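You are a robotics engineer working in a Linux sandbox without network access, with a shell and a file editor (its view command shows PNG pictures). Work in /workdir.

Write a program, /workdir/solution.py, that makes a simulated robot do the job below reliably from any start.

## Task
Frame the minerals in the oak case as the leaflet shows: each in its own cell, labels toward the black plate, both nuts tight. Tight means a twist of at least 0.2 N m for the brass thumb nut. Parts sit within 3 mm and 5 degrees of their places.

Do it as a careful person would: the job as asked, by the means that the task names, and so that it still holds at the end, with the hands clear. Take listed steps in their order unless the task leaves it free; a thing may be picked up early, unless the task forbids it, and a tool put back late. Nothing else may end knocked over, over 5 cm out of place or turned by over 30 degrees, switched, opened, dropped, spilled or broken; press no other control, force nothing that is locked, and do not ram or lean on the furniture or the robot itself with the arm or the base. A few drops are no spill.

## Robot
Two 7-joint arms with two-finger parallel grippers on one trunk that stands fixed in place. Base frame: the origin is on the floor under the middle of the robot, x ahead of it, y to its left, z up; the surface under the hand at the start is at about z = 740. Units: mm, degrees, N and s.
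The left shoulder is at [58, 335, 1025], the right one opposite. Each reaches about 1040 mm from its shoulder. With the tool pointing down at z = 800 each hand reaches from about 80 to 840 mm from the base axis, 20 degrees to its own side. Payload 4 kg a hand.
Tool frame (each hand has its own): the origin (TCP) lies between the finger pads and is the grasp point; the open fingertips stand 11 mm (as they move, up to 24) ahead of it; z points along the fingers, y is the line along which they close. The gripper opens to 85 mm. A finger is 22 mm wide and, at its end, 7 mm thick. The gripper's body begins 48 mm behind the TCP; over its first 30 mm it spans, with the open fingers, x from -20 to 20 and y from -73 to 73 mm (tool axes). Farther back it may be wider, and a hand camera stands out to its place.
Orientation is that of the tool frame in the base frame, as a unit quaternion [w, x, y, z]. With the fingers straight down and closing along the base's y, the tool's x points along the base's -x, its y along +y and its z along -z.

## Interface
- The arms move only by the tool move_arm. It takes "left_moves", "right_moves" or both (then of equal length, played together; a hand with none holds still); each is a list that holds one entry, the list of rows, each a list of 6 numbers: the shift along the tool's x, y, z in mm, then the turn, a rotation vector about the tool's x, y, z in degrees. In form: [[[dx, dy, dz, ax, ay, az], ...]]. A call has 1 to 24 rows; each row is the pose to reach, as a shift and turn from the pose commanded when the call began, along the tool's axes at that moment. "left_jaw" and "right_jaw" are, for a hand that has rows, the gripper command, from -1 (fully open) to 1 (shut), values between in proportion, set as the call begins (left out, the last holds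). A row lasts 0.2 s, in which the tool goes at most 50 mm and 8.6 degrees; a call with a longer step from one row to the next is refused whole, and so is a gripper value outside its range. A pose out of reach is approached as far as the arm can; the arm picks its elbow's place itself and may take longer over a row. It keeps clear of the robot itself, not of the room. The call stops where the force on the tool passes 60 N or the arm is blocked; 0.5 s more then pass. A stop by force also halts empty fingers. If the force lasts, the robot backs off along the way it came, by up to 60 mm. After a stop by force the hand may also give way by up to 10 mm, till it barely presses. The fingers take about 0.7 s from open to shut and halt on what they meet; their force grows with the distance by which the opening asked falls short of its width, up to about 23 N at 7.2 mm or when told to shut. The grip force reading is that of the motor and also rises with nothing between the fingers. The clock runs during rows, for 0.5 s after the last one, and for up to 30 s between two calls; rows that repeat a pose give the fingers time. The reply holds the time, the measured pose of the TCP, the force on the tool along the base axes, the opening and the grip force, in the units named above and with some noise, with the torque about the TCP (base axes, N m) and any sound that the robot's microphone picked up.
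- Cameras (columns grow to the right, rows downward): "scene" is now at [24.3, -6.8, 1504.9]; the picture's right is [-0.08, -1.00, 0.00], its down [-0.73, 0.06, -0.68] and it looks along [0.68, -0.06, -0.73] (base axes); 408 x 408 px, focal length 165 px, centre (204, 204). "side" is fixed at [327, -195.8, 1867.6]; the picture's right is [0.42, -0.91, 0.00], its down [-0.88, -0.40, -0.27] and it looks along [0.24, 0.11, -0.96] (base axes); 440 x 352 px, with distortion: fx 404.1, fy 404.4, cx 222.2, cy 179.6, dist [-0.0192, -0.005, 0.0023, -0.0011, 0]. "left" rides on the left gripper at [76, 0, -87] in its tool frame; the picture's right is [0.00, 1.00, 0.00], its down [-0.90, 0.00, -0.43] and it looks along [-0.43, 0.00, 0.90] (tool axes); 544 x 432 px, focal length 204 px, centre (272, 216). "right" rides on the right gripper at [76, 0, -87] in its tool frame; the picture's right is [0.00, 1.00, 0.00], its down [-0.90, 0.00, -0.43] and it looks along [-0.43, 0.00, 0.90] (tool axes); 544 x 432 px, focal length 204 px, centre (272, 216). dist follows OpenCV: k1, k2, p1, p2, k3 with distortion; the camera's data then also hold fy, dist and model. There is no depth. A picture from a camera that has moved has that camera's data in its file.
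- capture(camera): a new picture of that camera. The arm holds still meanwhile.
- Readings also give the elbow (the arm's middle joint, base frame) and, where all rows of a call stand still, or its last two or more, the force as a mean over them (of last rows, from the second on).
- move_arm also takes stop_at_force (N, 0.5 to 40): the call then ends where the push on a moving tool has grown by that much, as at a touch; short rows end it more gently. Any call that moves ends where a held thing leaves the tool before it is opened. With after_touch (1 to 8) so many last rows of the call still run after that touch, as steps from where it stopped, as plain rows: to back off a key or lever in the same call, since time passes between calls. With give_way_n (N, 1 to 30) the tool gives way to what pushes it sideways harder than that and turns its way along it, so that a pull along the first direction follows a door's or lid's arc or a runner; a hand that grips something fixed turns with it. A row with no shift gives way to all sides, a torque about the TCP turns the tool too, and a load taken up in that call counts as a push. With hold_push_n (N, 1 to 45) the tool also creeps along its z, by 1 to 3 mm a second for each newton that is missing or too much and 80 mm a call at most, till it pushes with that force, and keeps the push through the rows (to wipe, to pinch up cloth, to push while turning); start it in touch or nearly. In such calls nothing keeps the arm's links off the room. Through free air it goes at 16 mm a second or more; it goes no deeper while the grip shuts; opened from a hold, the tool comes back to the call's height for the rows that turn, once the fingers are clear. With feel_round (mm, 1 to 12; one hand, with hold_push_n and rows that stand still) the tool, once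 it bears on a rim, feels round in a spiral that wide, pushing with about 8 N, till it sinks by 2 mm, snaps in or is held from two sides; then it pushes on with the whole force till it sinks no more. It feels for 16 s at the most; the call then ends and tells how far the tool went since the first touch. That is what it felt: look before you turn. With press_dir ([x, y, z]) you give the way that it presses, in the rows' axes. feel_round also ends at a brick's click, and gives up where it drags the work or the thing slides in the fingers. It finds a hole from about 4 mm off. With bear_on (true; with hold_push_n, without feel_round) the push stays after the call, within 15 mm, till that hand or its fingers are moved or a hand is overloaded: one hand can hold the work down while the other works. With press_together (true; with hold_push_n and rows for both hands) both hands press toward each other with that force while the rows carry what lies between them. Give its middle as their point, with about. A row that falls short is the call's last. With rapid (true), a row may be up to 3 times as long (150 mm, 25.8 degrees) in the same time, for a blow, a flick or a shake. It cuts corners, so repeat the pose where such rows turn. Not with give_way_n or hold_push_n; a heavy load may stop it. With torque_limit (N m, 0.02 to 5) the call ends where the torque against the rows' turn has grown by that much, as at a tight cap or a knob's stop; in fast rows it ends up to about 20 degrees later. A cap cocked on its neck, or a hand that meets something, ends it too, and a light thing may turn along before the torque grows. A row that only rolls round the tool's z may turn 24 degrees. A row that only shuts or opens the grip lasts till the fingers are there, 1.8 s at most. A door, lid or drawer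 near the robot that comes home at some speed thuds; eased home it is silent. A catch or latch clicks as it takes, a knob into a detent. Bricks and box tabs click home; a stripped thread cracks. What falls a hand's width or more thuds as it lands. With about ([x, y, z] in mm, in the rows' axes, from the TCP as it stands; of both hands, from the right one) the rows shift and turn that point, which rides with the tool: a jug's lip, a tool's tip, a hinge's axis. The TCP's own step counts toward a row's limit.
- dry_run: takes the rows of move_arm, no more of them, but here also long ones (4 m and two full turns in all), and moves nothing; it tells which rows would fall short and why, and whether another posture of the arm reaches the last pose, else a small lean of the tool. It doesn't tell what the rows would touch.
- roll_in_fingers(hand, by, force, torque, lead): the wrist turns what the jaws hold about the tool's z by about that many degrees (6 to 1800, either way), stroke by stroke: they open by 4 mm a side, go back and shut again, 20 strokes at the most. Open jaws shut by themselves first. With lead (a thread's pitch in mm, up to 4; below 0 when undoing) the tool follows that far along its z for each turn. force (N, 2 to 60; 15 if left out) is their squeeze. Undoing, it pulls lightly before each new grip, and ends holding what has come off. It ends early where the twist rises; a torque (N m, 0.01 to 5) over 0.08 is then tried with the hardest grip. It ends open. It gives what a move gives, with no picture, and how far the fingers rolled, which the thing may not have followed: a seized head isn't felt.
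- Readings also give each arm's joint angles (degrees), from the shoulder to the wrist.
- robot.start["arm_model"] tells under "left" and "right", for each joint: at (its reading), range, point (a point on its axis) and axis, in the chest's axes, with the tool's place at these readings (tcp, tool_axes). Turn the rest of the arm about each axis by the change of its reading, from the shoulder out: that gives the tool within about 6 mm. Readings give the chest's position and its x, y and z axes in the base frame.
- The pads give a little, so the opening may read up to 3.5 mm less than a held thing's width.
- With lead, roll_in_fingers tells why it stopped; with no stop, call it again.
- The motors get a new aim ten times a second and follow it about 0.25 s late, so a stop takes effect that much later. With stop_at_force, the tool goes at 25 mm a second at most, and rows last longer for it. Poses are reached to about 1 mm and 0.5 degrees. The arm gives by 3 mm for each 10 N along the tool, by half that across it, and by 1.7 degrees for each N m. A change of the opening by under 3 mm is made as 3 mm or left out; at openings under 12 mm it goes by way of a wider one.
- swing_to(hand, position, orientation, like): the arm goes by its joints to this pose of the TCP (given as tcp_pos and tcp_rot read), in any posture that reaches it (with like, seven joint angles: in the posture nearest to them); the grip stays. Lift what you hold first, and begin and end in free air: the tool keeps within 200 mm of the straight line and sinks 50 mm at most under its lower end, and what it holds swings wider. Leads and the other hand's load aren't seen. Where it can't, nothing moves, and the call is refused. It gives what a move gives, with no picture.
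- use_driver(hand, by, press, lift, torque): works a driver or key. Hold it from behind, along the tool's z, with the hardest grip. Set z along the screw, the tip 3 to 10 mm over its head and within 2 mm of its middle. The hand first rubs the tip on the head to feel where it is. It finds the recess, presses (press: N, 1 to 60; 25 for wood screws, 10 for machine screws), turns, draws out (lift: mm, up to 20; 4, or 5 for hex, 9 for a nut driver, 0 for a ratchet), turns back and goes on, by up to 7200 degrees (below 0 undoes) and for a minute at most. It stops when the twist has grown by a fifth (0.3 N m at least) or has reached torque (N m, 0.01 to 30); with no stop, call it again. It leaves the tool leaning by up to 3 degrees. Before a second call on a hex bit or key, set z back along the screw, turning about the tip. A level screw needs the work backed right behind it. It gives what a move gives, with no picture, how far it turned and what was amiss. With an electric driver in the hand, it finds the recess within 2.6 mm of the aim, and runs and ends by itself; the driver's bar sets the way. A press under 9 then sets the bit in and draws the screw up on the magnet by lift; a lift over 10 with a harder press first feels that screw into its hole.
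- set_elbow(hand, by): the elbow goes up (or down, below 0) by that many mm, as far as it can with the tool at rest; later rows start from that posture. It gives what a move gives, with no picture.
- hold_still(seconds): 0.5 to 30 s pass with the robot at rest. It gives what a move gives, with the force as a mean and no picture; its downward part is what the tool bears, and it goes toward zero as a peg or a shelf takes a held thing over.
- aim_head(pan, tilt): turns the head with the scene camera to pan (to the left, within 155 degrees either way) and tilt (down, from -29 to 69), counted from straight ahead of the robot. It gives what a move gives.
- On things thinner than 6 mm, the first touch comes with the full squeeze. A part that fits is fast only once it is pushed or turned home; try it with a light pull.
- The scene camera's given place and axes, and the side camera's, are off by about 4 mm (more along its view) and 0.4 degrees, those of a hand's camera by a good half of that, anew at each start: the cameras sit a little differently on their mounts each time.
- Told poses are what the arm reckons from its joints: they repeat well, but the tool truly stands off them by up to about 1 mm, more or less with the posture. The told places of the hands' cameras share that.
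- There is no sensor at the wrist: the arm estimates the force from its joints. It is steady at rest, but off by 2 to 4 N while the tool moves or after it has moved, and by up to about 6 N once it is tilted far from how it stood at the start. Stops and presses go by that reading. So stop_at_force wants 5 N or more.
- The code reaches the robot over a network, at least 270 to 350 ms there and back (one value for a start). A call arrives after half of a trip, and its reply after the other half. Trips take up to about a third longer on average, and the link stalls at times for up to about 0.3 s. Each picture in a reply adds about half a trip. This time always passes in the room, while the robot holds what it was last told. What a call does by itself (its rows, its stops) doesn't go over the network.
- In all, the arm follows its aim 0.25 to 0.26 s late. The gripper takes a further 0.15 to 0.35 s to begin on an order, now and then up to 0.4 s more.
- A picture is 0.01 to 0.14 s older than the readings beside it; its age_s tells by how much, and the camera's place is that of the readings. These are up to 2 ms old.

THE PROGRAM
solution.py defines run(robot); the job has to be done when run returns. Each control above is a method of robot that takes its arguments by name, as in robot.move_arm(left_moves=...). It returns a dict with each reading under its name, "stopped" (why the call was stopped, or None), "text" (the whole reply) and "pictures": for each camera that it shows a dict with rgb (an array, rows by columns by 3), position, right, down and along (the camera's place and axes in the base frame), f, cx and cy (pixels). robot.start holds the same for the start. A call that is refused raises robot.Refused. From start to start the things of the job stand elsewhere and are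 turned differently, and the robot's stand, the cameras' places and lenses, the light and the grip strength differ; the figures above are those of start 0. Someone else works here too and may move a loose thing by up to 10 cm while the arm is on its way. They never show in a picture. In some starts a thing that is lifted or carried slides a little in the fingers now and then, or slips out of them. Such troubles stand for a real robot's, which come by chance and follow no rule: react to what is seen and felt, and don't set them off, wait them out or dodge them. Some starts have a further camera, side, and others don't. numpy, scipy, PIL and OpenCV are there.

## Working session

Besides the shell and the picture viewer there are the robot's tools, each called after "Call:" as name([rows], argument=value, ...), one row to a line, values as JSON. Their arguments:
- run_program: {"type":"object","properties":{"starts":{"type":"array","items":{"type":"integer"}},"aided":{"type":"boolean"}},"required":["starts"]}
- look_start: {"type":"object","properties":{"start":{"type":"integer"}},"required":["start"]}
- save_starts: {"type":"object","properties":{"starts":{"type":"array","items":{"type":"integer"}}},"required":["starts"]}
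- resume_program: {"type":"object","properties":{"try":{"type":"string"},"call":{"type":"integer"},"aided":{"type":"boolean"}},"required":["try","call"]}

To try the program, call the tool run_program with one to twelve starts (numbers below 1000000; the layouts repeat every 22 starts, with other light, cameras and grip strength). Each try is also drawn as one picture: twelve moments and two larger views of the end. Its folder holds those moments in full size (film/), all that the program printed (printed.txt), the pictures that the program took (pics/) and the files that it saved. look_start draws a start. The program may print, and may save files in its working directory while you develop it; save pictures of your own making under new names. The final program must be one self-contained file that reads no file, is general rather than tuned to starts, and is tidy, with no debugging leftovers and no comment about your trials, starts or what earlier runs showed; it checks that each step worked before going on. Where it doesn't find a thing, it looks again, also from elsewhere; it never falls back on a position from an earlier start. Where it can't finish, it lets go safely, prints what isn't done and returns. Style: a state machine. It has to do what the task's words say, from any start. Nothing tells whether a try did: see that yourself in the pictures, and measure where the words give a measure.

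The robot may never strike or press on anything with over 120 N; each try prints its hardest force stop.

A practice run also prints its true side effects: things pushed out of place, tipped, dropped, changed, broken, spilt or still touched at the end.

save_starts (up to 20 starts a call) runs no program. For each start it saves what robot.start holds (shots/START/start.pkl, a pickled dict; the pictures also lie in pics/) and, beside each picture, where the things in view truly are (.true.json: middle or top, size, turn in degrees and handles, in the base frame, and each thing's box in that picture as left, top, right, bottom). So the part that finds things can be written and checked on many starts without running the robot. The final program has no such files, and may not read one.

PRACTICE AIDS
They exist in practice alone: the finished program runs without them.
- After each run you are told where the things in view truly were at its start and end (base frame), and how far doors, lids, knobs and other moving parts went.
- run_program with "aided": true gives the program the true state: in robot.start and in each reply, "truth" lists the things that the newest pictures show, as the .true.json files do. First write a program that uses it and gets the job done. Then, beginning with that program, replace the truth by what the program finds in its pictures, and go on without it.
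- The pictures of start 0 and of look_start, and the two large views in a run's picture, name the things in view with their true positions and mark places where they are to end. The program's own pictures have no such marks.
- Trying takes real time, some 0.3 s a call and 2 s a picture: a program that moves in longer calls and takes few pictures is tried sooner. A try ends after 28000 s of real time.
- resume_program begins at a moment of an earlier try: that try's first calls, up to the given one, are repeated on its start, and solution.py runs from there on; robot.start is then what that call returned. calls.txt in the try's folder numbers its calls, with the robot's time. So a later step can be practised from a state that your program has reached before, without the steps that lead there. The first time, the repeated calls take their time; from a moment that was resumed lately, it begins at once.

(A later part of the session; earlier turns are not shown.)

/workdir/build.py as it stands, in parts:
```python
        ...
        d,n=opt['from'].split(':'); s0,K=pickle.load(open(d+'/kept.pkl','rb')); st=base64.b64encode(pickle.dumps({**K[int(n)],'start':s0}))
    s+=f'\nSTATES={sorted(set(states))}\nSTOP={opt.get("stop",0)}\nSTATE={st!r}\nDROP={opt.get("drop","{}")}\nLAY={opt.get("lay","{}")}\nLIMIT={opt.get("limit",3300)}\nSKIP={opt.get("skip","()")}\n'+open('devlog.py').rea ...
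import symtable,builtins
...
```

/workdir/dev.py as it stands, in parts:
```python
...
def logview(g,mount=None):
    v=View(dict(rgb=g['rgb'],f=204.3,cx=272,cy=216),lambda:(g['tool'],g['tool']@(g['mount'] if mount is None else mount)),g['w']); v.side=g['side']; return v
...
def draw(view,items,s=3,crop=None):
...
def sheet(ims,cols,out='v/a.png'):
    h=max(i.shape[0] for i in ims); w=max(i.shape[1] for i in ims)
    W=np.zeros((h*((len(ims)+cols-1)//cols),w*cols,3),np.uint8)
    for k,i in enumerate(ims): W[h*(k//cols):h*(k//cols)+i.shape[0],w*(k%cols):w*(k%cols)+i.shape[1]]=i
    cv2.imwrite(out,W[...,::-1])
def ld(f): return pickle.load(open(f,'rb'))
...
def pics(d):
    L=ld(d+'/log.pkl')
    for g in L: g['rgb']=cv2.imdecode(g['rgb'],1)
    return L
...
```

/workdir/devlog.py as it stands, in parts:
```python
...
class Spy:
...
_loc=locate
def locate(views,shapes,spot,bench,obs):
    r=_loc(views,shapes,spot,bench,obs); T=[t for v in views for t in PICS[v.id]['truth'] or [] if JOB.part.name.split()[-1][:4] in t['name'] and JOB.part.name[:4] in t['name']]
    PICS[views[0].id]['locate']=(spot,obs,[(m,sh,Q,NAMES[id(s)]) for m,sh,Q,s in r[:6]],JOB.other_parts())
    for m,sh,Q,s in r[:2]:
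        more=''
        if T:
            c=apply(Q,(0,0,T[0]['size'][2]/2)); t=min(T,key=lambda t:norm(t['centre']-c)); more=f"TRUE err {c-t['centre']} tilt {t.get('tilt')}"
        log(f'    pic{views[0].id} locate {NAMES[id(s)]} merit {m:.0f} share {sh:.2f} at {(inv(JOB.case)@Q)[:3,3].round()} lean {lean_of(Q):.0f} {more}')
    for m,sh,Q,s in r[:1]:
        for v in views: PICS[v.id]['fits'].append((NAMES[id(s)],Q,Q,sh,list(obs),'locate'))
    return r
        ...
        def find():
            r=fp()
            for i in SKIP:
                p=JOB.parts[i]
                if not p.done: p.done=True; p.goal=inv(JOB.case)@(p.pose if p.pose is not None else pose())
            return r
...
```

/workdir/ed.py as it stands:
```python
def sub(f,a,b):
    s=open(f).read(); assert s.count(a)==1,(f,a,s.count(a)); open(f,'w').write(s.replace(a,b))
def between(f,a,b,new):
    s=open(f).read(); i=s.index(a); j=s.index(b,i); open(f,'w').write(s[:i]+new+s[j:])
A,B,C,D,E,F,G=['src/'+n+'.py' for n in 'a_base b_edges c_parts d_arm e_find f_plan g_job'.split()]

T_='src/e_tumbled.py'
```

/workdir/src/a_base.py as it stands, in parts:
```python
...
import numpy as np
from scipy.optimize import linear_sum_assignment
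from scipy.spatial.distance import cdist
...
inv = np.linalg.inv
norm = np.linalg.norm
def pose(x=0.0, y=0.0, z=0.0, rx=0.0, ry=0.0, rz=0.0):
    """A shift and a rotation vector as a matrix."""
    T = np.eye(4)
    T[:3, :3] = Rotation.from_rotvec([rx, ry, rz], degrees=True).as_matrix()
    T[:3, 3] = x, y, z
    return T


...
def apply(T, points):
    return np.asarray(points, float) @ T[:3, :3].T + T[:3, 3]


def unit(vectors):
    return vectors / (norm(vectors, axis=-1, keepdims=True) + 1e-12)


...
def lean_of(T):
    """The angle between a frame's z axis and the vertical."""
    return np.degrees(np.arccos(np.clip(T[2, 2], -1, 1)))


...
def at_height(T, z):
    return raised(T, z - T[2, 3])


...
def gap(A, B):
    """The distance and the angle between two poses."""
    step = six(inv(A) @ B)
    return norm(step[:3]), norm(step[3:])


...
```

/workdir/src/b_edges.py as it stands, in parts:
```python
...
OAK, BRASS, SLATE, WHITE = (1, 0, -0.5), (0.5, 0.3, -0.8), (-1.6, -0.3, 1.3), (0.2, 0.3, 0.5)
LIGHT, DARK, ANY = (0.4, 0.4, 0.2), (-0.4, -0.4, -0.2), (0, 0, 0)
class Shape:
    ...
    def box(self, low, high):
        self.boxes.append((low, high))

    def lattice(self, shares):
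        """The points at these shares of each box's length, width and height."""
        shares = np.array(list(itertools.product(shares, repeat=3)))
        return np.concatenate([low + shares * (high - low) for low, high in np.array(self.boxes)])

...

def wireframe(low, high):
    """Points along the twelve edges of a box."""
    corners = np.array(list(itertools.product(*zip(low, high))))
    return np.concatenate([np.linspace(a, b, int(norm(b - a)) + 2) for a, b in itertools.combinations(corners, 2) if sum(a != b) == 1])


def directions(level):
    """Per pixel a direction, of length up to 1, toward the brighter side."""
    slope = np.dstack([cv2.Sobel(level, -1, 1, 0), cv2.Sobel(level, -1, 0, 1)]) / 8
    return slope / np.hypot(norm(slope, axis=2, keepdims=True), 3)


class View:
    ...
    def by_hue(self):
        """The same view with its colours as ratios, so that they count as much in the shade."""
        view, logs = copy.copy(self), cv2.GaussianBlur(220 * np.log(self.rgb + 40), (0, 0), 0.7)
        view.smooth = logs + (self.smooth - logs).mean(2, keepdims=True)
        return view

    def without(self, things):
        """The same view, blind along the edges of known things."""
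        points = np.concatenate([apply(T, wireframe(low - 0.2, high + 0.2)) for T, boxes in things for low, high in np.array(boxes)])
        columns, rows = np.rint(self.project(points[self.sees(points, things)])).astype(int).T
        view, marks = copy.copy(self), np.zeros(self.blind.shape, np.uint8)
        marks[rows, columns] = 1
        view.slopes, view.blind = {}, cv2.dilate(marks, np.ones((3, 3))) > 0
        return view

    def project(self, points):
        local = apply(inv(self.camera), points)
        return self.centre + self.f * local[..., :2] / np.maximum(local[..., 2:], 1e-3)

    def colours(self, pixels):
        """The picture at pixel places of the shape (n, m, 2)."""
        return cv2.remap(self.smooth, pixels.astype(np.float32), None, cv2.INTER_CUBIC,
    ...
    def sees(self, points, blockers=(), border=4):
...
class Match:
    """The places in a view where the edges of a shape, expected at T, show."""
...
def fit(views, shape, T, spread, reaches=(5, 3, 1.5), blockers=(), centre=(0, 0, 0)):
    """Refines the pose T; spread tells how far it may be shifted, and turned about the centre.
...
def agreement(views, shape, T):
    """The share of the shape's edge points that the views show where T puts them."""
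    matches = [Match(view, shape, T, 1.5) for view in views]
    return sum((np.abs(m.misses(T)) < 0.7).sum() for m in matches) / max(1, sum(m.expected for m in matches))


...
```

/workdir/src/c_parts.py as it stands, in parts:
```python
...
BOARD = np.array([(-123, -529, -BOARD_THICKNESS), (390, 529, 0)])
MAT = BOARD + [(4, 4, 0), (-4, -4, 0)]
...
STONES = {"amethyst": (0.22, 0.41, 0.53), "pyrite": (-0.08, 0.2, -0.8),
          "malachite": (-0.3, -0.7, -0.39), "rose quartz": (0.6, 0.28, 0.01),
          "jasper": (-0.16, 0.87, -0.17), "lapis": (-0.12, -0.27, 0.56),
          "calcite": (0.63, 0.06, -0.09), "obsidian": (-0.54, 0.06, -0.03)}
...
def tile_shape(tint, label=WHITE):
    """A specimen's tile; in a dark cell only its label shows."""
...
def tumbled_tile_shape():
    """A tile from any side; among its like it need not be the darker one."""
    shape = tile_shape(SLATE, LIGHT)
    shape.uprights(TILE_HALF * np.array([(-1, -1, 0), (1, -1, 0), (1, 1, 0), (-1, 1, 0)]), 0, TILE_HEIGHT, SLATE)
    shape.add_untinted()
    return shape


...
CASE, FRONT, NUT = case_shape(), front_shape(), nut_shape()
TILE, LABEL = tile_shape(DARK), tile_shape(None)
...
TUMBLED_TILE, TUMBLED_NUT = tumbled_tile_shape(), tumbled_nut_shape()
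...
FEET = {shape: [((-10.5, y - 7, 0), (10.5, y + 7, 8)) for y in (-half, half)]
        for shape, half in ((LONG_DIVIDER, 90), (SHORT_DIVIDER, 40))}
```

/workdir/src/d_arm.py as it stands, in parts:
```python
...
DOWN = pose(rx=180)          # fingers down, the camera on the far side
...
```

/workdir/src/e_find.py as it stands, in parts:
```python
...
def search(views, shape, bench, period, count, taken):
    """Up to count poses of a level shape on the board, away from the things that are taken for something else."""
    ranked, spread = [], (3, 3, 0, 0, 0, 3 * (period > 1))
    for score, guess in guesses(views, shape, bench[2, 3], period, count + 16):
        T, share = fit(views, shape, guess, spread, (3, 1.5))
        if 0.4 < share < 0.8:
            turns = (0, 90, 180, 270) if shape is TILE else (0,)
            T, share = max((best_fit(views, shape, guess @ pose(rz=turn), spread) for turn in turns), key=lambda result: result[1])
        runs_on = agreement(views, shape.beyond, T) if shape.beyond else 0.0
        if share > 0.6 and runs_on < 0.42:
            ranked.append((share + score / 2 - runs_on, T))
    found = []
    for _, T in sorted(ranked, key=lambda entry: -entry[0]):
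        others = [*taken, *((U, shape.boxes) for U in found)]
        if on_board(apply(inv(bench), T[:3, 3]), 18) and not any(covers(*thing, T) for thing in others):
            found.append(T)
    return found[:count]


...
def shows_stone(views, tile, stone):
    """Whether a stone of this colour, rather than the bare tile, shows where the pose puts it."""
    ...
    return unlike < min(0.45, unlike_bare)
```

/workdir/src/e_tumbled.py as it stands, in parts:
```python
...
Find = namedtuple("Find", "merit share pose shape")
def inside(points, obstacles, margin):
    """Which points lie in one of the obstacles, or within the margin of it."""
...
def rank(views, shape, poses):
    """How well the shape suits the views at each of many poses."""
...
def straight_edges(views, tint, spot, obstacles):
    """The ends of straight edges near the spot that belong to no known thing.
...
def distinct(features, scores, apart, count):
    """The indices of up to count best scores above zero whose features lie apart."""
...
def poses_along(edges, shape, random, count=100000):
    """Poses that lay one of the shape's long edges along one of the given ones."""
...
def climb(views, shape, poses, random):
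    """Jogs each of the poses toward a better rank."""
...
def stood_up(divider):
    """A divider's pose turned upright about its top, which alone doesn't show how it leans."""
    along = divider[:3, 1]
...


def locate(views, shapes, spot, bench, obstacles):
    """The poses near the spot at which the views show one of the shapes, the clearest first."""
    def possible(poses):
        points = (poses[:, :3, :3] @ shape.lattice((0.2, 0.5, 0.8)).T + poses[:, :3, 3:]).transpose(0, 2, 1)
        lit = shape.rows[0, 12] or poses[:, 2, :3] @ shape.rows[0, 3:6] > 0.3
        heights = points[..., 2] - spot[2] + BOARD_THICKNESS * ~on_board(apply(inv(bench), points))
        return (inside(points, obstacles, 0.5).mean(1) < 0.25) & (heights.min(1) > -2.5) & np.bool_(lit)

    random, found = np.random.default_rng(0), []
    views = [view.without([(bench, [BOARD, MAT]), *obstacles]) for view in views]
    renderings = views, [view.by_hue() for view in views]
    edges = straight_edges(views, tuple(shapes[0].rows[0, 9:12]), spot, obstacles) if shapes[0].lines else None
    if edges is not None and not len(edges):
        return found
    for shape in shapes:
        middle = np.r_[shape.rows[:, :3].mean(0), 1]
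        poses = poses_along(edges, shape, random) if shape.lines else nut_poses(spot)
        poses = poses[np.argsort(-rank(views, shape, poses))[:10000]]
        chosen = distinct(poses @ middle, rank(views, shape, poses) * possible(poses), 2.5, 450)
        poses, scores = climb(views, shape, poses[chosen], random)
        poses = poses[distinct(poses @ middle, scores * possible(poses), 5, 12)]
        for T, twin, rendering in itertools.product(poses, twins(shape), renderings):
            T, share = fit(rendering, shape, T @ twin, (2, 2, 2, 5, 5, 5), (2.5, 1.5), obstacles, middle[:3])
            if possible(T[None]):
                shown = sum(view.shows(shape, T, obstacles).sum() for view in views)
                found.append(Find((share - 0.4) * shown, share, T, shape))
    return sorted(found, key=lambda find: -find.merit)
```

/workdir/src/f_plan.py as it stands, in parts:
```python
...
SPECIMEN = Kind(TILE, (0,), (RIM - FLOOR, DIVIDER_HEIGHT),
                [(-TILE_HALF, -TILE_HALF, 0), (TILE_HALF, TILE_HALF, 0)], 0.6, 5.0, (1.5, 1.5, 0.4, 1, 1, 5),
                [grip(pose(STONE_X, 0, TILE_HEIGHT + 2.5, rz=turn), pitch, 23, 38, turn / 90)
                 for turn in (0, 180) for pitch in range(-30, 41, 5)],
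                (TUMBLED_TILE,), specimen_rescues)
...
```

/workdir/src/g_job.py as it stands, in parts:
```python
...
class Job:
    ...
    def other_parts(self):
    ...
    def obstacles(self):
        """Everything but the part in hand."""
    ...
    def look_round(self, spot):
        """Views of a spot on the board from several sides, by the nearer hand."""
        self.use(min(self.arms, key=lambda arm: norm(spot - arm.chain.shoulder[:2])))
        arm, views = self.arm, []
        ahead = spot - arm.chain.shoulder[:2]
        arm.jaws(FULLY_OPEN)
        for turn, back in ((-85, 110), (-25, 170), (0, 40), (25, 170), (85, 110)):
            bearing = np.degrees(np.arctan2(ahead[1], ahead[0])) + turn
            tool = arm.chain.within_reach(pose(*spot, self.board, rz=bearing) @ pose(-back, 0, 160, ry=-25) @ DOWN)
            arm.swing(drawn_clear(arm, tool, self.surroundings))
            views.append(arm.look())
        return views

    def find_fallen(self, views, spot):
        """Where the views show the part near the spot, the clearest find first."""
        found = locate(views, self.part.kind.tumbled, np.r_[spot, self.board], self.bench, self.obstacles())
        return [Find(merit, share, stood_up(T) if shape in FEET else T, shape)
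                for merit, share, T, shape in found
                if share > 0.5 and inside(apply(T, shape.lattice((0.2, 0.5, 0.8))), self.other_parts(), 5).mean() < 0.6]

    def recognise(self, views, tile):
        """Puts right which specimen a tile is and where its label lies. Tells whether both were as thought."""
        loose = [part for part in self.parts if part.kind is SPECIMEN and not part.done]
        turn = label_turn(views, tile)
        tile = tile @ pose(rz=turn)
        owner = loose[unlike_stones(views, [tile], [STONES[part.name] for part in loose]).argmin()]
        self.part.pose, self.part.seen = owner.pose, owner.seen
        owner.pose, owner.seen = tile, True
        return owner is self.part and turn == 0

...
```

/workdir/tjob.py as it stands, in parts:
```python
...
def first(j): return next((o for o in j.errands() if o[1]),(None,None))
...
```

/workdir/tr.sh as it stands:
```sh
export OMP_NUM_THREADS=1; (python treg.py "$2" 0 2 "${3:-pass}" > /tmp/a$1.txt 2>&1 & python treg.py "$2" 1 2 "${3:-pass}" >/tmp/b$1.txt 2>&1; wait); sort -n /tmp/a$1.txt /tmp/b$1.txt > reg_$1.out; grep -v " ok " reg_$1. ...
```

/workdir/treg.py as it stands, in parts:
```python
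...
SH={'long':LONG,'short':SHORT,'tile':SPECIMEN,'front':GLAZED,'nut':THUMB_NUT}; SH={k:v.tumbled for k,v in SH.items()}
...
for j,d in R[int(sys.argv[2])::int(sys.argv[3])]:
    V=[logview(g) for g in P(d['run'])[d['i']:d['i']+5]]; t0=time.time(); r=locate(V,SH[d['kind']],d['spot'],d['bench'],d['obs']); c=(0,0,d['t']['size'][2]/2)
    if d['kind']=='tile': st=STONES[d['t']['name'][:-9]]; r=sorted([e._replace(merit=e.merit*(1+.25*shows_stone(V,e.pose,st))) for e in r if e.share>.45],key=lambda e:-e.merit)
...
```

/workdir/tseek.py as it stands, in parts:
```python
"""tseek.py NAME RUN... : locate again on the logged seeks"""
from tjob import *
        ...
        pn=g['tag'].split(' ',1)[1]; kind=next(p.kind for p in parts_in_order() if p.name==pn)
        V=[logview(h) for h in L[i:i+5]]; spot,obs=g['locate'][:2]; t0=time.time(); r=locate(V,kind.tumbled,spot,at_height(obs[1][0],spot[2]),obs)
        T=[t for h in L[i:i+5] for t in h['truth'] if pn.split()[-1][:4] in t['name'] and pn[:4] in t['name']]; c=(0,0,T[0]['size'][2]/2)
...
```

```bash
cd /workdir; cat > t2.py <<'E'
from tjob import *
R=ld('reg.pkl')
for j in(100,101,62):
    d=R[j]; V0=[logview(h) for h in pics(d['run'])[d['i']:d['i']+5]]; spot,obs,bench=d['spot'],d['obs'],d['bench']; obs[0]=(obs[0][0],CASE.boxes); V=[v.without([(bench,[BOARD,MAT]),*obs]) for v in V0]; t=d['t']
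    T=pose(*t['centre'][:2],t['foot_top_z'][0],rz=t['yaw']+90); S=TUMBLED_TILE; mid=S.rows[:,:3].mean(0)
    Q,sh=fit([v.by_hue() for v in V],S,T,(2,2,2,5,5,5),(2.5,1.5),obs,mid); print(j,round(sh,2),rank(V0,S,Q[None]),rank(V,S,Q[None]),[agreement([v],TILE,Q).round(2) for v in V],[agreement([v],LABEL,Q).round(2) for v in V])
    E=straight_edges(V,tuple(S.rows[0,9:12]),spot,obs); rnd=np.random.default_rng(0)
    P=poses_along(E,S,rnd); r=rank(V,S,P); o=np.argsort(-r); print(r[o[[0,10,100,1000,9999]]],[(k,float(r[o[k]].round(3)),np.round(gap(P[o[k]],Q)).tolist()) for k in range(3000) if gap(P[o[k]],Q)[0]<10][:5])
    m=np.r_[mid,1]; P=P[o[:10000]]; ch=distinct(P@m,r[o[:10000]],2.5,450); P,sc=climb(V,S,P[ch],rnd); print(len(ch),[(float(sc[k].round(3)),apply(inv(obs[0][0]),(P[k]@m)[:3]).round().tolist(),round(lean_of(P[k]))) for k in distinct(P@m,sc,5,12)])
    if j==100: sheet([draw(v,[(Match(v.by_hue(),S,Q,1.5,obs),Q)],4,(lambda c:(c[0]-45,c[1]-45,c[0]+45,c[1]+45))(v.project(Q[:3,3]).astype(int))) for v in V],5)
E
python t2.py;  cat /tmp/outC.txt
```

```text
100 0.65 [0.1] [0.06] [np.float64(0.63), np.float64(0.53), np.float64(0.53), np.float64(0.65), np.float64(0.63)] [np.float64(1.0), np.float64(1.0), np.float64(1.0), np.float64(1.0), np.float64(1.0)]
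[ 0.17  0.14  0.1   0.04 -0.01] [(550, 0.056, [2.0, 6.0]), (564, 0.054, [1.0, 7.0]), (626, 0.051, [4.0, 7.0]), (638, 0.05, [4.0, 4.0]), (720, 0.047, [2.0, 9.0])]
450 [(0.192, [108.0, 222.0, 4.0], 177), (0.173, [105.0, 220.0, 9.0], 7), (0.166, [106.0, 224.0, -2.0], 23), (0.159, [115.0, 223.0, 3.0], 179), (0.145, [112.0, 224.0, -2.0], 173), (0.141, [110.0, 225.0, -8.0], 21), (0.138, [121.0, 222.0, 1.0], 164), (0.133, [104.0, 218.0, 16.0], 3), (0.127, [127.0, 221.0, 3.0], 177), (0.127, [104.0, 219.0, 4.0], 171), (0.125, [125.0, 225.0, 0.0], 166), (0.122, [110.0, 221.0, 11.0], 11)]
101 0.58 [0.14] [0.07] [np.float64(0.46), np.float64(0.53), np.float64(0.71), np.float64(0.55), np.float64(0.39)] [np.float64(1.0), np.float64(1.0), np.float64(1.0), np.float64(0.96), np.float64(0.95)]
[ 0.09  0.08  0.06  0.03 -0.01] [(11, 0.076, [6.0, 14.0]), (47, 0.065, [5.0, 11.0]), (67, 0.06, [8.0, 18.0]), (211, 0.047, [5.0, 15.0]), (226, 0.046, [9.0, 19.0])]
450 [(0.113, [-33.0, -90.0, 36.0], 151), (0.107, [-46.0, -92.0, 23.0], 122), (0.104, [57.0, -92.0, 21.0], 80), (0.104, [48.0, -90.0, 24.0], 119), (0.099, [31.0, -90.0, 33.0], 154), (0.098, [-34.0, -91.0, 25.0], 32), (0.097, [-31.0, -91.0, 31.0], 160), (0.096, [42.0, -90.0, 24.0], 111), (0.095, [35.0, 101.0, 21.0], 124), (0.093, [59.0, -91.0, 14.0], 81), (0.093, [4.0, 50.0, 27.0], 12), (0.092, [-37.0, -95.0, 25.0], 148)]
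62 0.63 [0.18] [0.14] [np.float64(0.79), np.float64(0.8), np.float64(0.59), np.float64(0.6), np.float64(0.64)] [np.float64(1.0), np.float64(1.0), np.float64(1.0), np.float64(1.0), np.float64(0.97)]
[0.17 0.14 0.11 0.08 0.02] [(12, 0.138, [3.0, 5.0]), (16, 0.135, [4.0, 3.0]), (19, 0.133, [3.0, 5.0]), (21, 0.132, [2.0, 8.0]), (22, 0.131, [4.0, 11.0])]
450 [(0.183, [107.0, 309.0, 2.0], 177), (0.172, [107.0, 309.0, 7.0], 9), (0.17, [108.0, 226.0, 2.0], 177), (0.155, [112.0, 309.0, 5.0], 3), (0.154, [31.0, 263.0, 12.0], 6), (0.153, [-61.0, 311.0, 4.0], 177), (0.151, [108.0, 229.0, 8.0], 171), (0.149, [111.0, 309.0, -1.0], 177), (0.145, [44.0, 262.0, -5.0], 134), (0.145, [31.0, 260.0, 16.0], 10), (0.141, [105.0, 223.0, -4.0], 30), (0.14, [121.0, 228.0, 1.0], 152)]
```

View /workdir/v/a.png

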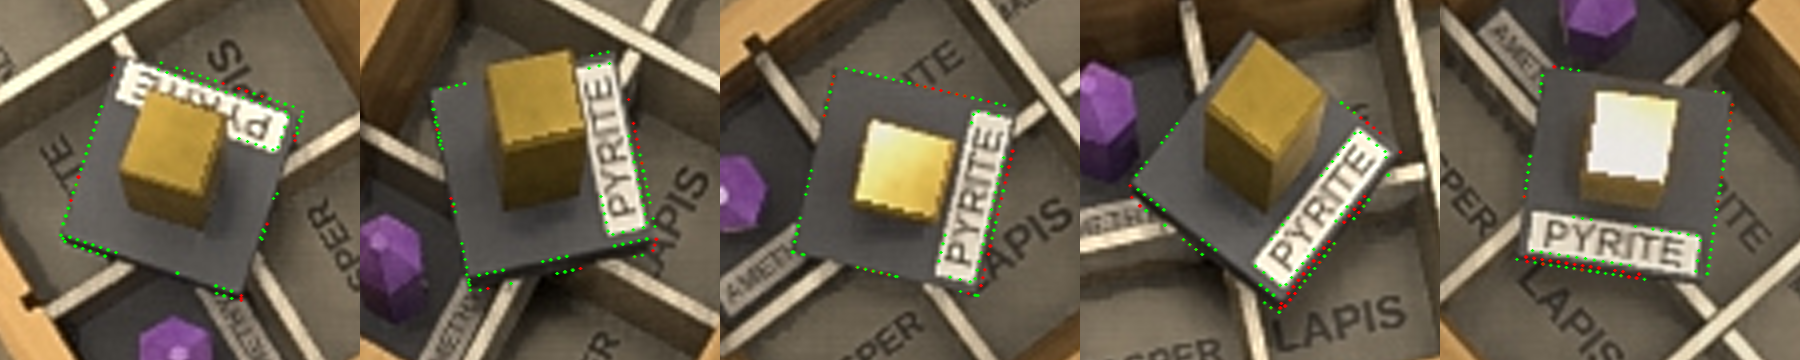

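```bash
cd /workdir; sleep 200; cat /tmp/outC.txt; cat > t.py <<'E'
from ed import *
between(B,"    def without(self","    def project(",'''    def without(self, things):
        """The same view, blind where it shows the edges of known things."""
        points = np.concatenate([apply(T, wireframe(low - 0.2, high + 0.2)) for T, boxes in things for low, high in np.array(boxes)])
        pixels = self.project(points[self.sees(points[:, 0], things)])
        columns, rows = np.rint(pixels[:, 0]).astype(int).T
        runs = np.zeros((*self.blind.shape, 2))
        runs[rows, columns] = unit(pixels[:, 1] - pixels[:, 0])
        distance, nearest = distance_transform_edt(~runs.any(2), return_indices=True)
        slopes = np.stack([cv2.Sobel(self.smooth, -1, 1, 0), cv2.Sobel(self.smooth, -1, 0, 1)], 2)
        along = (slopes * runs[tuple(nearest)][..., None]).sum(2)
        view = copy.copy(self)
        view.slopes, view.blind = {}, (distance < 3.1) & (norm(along, axis=2) < 0.3 * norm(slopes, axis=(2, 3)))
        return view

''')
between(B,"def wireframe","def directions",'''def wireframe(low, high):
    """Pairs of neighbouring points along the twelve edges of a box."""
    corners = np.array(list(itertools.product(*zip(low, high))))
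    edges = [np.linspace(a, b, int(norm(b - a)) + 2) for a, b in itertools.combinations(corners, 2) if sum(a != b) == 1]
    return np.concatenate([np.stack([edge[:-1], edge[1:]], 1) for edge in edges])


''')
sub(A,"from scipy.optimize","from scipy.ndimage import distance_transform_edt\nfrom scipy.optimize")
sub(C,'''    """A tile from any side; among its like it need not be the darker one."""
    shape = tile_shape(SLATE, LIGHT)
''','''    """A tile from any side. Its outline is lost beside the label, and among its like it need not be the darker one."""
    shape = tile_shape(SLATE, LIGHT)
    x, z, outline = shape.rows[:, [0, 2, 12]].T
    shape.rows = shape.rows[(x > -14) | (z == 0) | (outline == 0)]
''')
sub('treg.py',"    V=[logview(g)","    d['obs'][0]=(d['obs'][0][0],CASE.boxes)\n    V=[logview(g)")
E
python t.py; python t2.py | cut -c1-400
```

```text
100 0.77 [0.12] [0.11] [np.float64(0.56), np.float64(0.55), np.float64(0.53), np.float64(0.58), np.float64(0.68)] [np.float64(1.0), np.float64(0.97), np.float64(1.0), np.float64(0.91), np.float64(1.0)]
[ 0.13  0.1   0.06  0.02 -0.01] [(3, 0.108, [1.0, 3.0]), (5, 0.105, [2.0, 10.0]), (7, 0.104, [1.0, 6.0]), (9, 0.101, [1.0, 5.0]), (10, 0.098, [1.0, 7.0])]
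450 [(0.166, [104.0, 221.0, 2.0], 174), (0.151, [101.0, 219.0, 7.0], 176), (0.135, [125.0, 222.0, 6.0], 9), (0.135, [104.0, 223.0, 7.0], 8), (0.132, [109.0, 221.0, 7.0], 7), (0.128, [120.0, 218.0, 13.0], 6), (0.123, [8.0, 51.0, 31.0], 5), (0.122, [109.0, 224.0, -2.0], 174), (0.121, [98.0, 219.0, 11.0], 173), (0.118, [102.0, 215.0, 12.0], 174), (0.116, [108.0, 218.0, -3.0], 172), (0.116, [106.0, 21
101 0.73 [0.13] [0.13] [np.float64(0.54), np.float64(0.57), np.float64(0.75), np.float64(0.67), np.float64(0.54)] [np.float64(1.0), np.float64(1.0), np.float64(1.0), np.float64(1.0), np.float64(0.98)]
[ 0.12  0.1   0.07  0.03 -0.01] [(0, 0.118, [1.0, 3.0]), (1, 0.116, [1.0, 1.0]), (2, 0.114, [2.0, 3.0]), (3, 0.109, [1.0, 2.0]), (4, 0.108, [5.0, 13.0])]
450 [(0.139, [8.0, 51.0, 32.0], 3), (0.136, [14.0, 58.0, 26.0], 10), (0.122, [20.0, 58.0, 32.0], 177), (0.121, [7.0, 48.0, 26.0], 164), (0.119, [14.0, 58.0, 33.0], 176), (0.117, [16.0, 56.0, 37.0], 177), (0.115, [3.0, 49.0, 30.0], 173), (0.108, [-6.0, 48.0, 8.0], 92), (0.108, [14.0, 63.0, 27.0], 175), (0.104, [16.0, 56.0, 22.0], 32), (0.103, [16.0, 62.0, 39.0], 162), (0.102, [9.0, 55.0, 23.0], 168
62 0.77 [0.17] [0.15] [np.float64(0.75), np.float64(0.79), np.float64(0.63), np.float64(0.6), np.float64(0.66)] [np.float64(1.0), np.float64(1.0), np.float64(1.0), np.float64(0.97), np.float64(1.0)]
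[0.16 0.14 0.11 0.07 0.01] [(1, 0.152, [2.0, 7.0]), (2, 0.147, [2.0, 7.0]), (3, 0.144, [1.0, 2.0]), (4, 0.143, [3.0, 4.0]), (5, 0.142, [1.0, 6.0])]
450 [(0.176, [45.0, 262.0, -5.0], 133), (0.167, [42.0, 263.0, 1.0], 137), (0.162, [41.0, 258.0, -2.0], 133), (0.156, [35.0, 262.0, 13.0], 9), (0.15, [119.0, 231.0, 5.0], 154), (0.148, [43.0, 265.0, -8.0], 132), (0.146, [32.0, 267.0, 14.0], 173), (0.146, [123.0, 309.0, 6.0], 5), (0.146, [105.0, 309.0, 4.0], 173), (0.14, [32.0, 265.0, 9.0], 166), (0.139, [-33.0, 144.0, -10.0], 119), (0.137, [28.0, 2
```

```bash
cd /workdir; pkill -f treg.py; cat > t.py <<'E'
from ed import *
sub(G,"for turn, back in ((-85, 110), (-25, 170), (0, 40), (25, 170), (85, 110)):","for turn, back, pitch in ((-85, 110, 25), (-25, 170, 25), (0, 10, 0), (25, 170, 25), (85, 110, 25)):")
sub(G,"pose(-back, 0, 160, ry=-25) @ DOWN","pose(-back, 0, 160, ry=-pitch) @ DOWN")
between(G,"        found = locate(views","    def recognise",'''        part, found = self.part, []
        for merit, share, T, shape in locate(views, part.kind.tumbled, np.r_[spot, self.board], self.bench, self.obstacles()):
            if share > 0.5 and inside(apply(T, shape.lattice((0.2, 0.5, 0.8))), self.other_parts(), 5).mean() < 0.6:
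                if part.kind is SPECIMEN and shows_stone(views, T, STONES[part.name]):
                    merit *= 1.3
                found.append(Find(merit, share, stood_up(T) if shape in FEET else T, shape))
        return sorted(found, key=lambda find: -find.merit)

''')
sub(T_,"    return sorted(found, key=lambda find: -find.merit)\n","    return found\n")
sub(T_,"one of the shapes, the clearest first.","one of the shapes.")
sub('devlog.py',"r=_loc(views,shapes,spot,bench,obs)","r=sorted(_loc(views,shapes,spot,bench,obs),key=lambda e:-e.merit)")
sub('treg.py',"r=locate(V,SH[d['kind']],d['spot'],d['bench'],d['obs'])","r=sorted(locate(V,SH[d['kind']],d['spot'],d['bench'],d['obs']),key=lambda e:-e.merit)")
sub('treg.py',"1+.25*","1+.3*")
sub('tseek.py',"r=locate(V,kind.tumbled,spot,at_height(obs[1][0],spot[2]),obs)","r=sorted(locate(V,kind.tumbled,spot,at_height(obs[1][0],spot[2]),obs),key=lambda e:-e.merit)")
E
python t.py; python build.py limit=6500 drop=2; sleep 3; (setsid bash tr.sh D . > /tmp/outD.txt 2>&1 &)
```

```text
undefined set() {'start', 'tag'} unused set() set()
2173 lines
```

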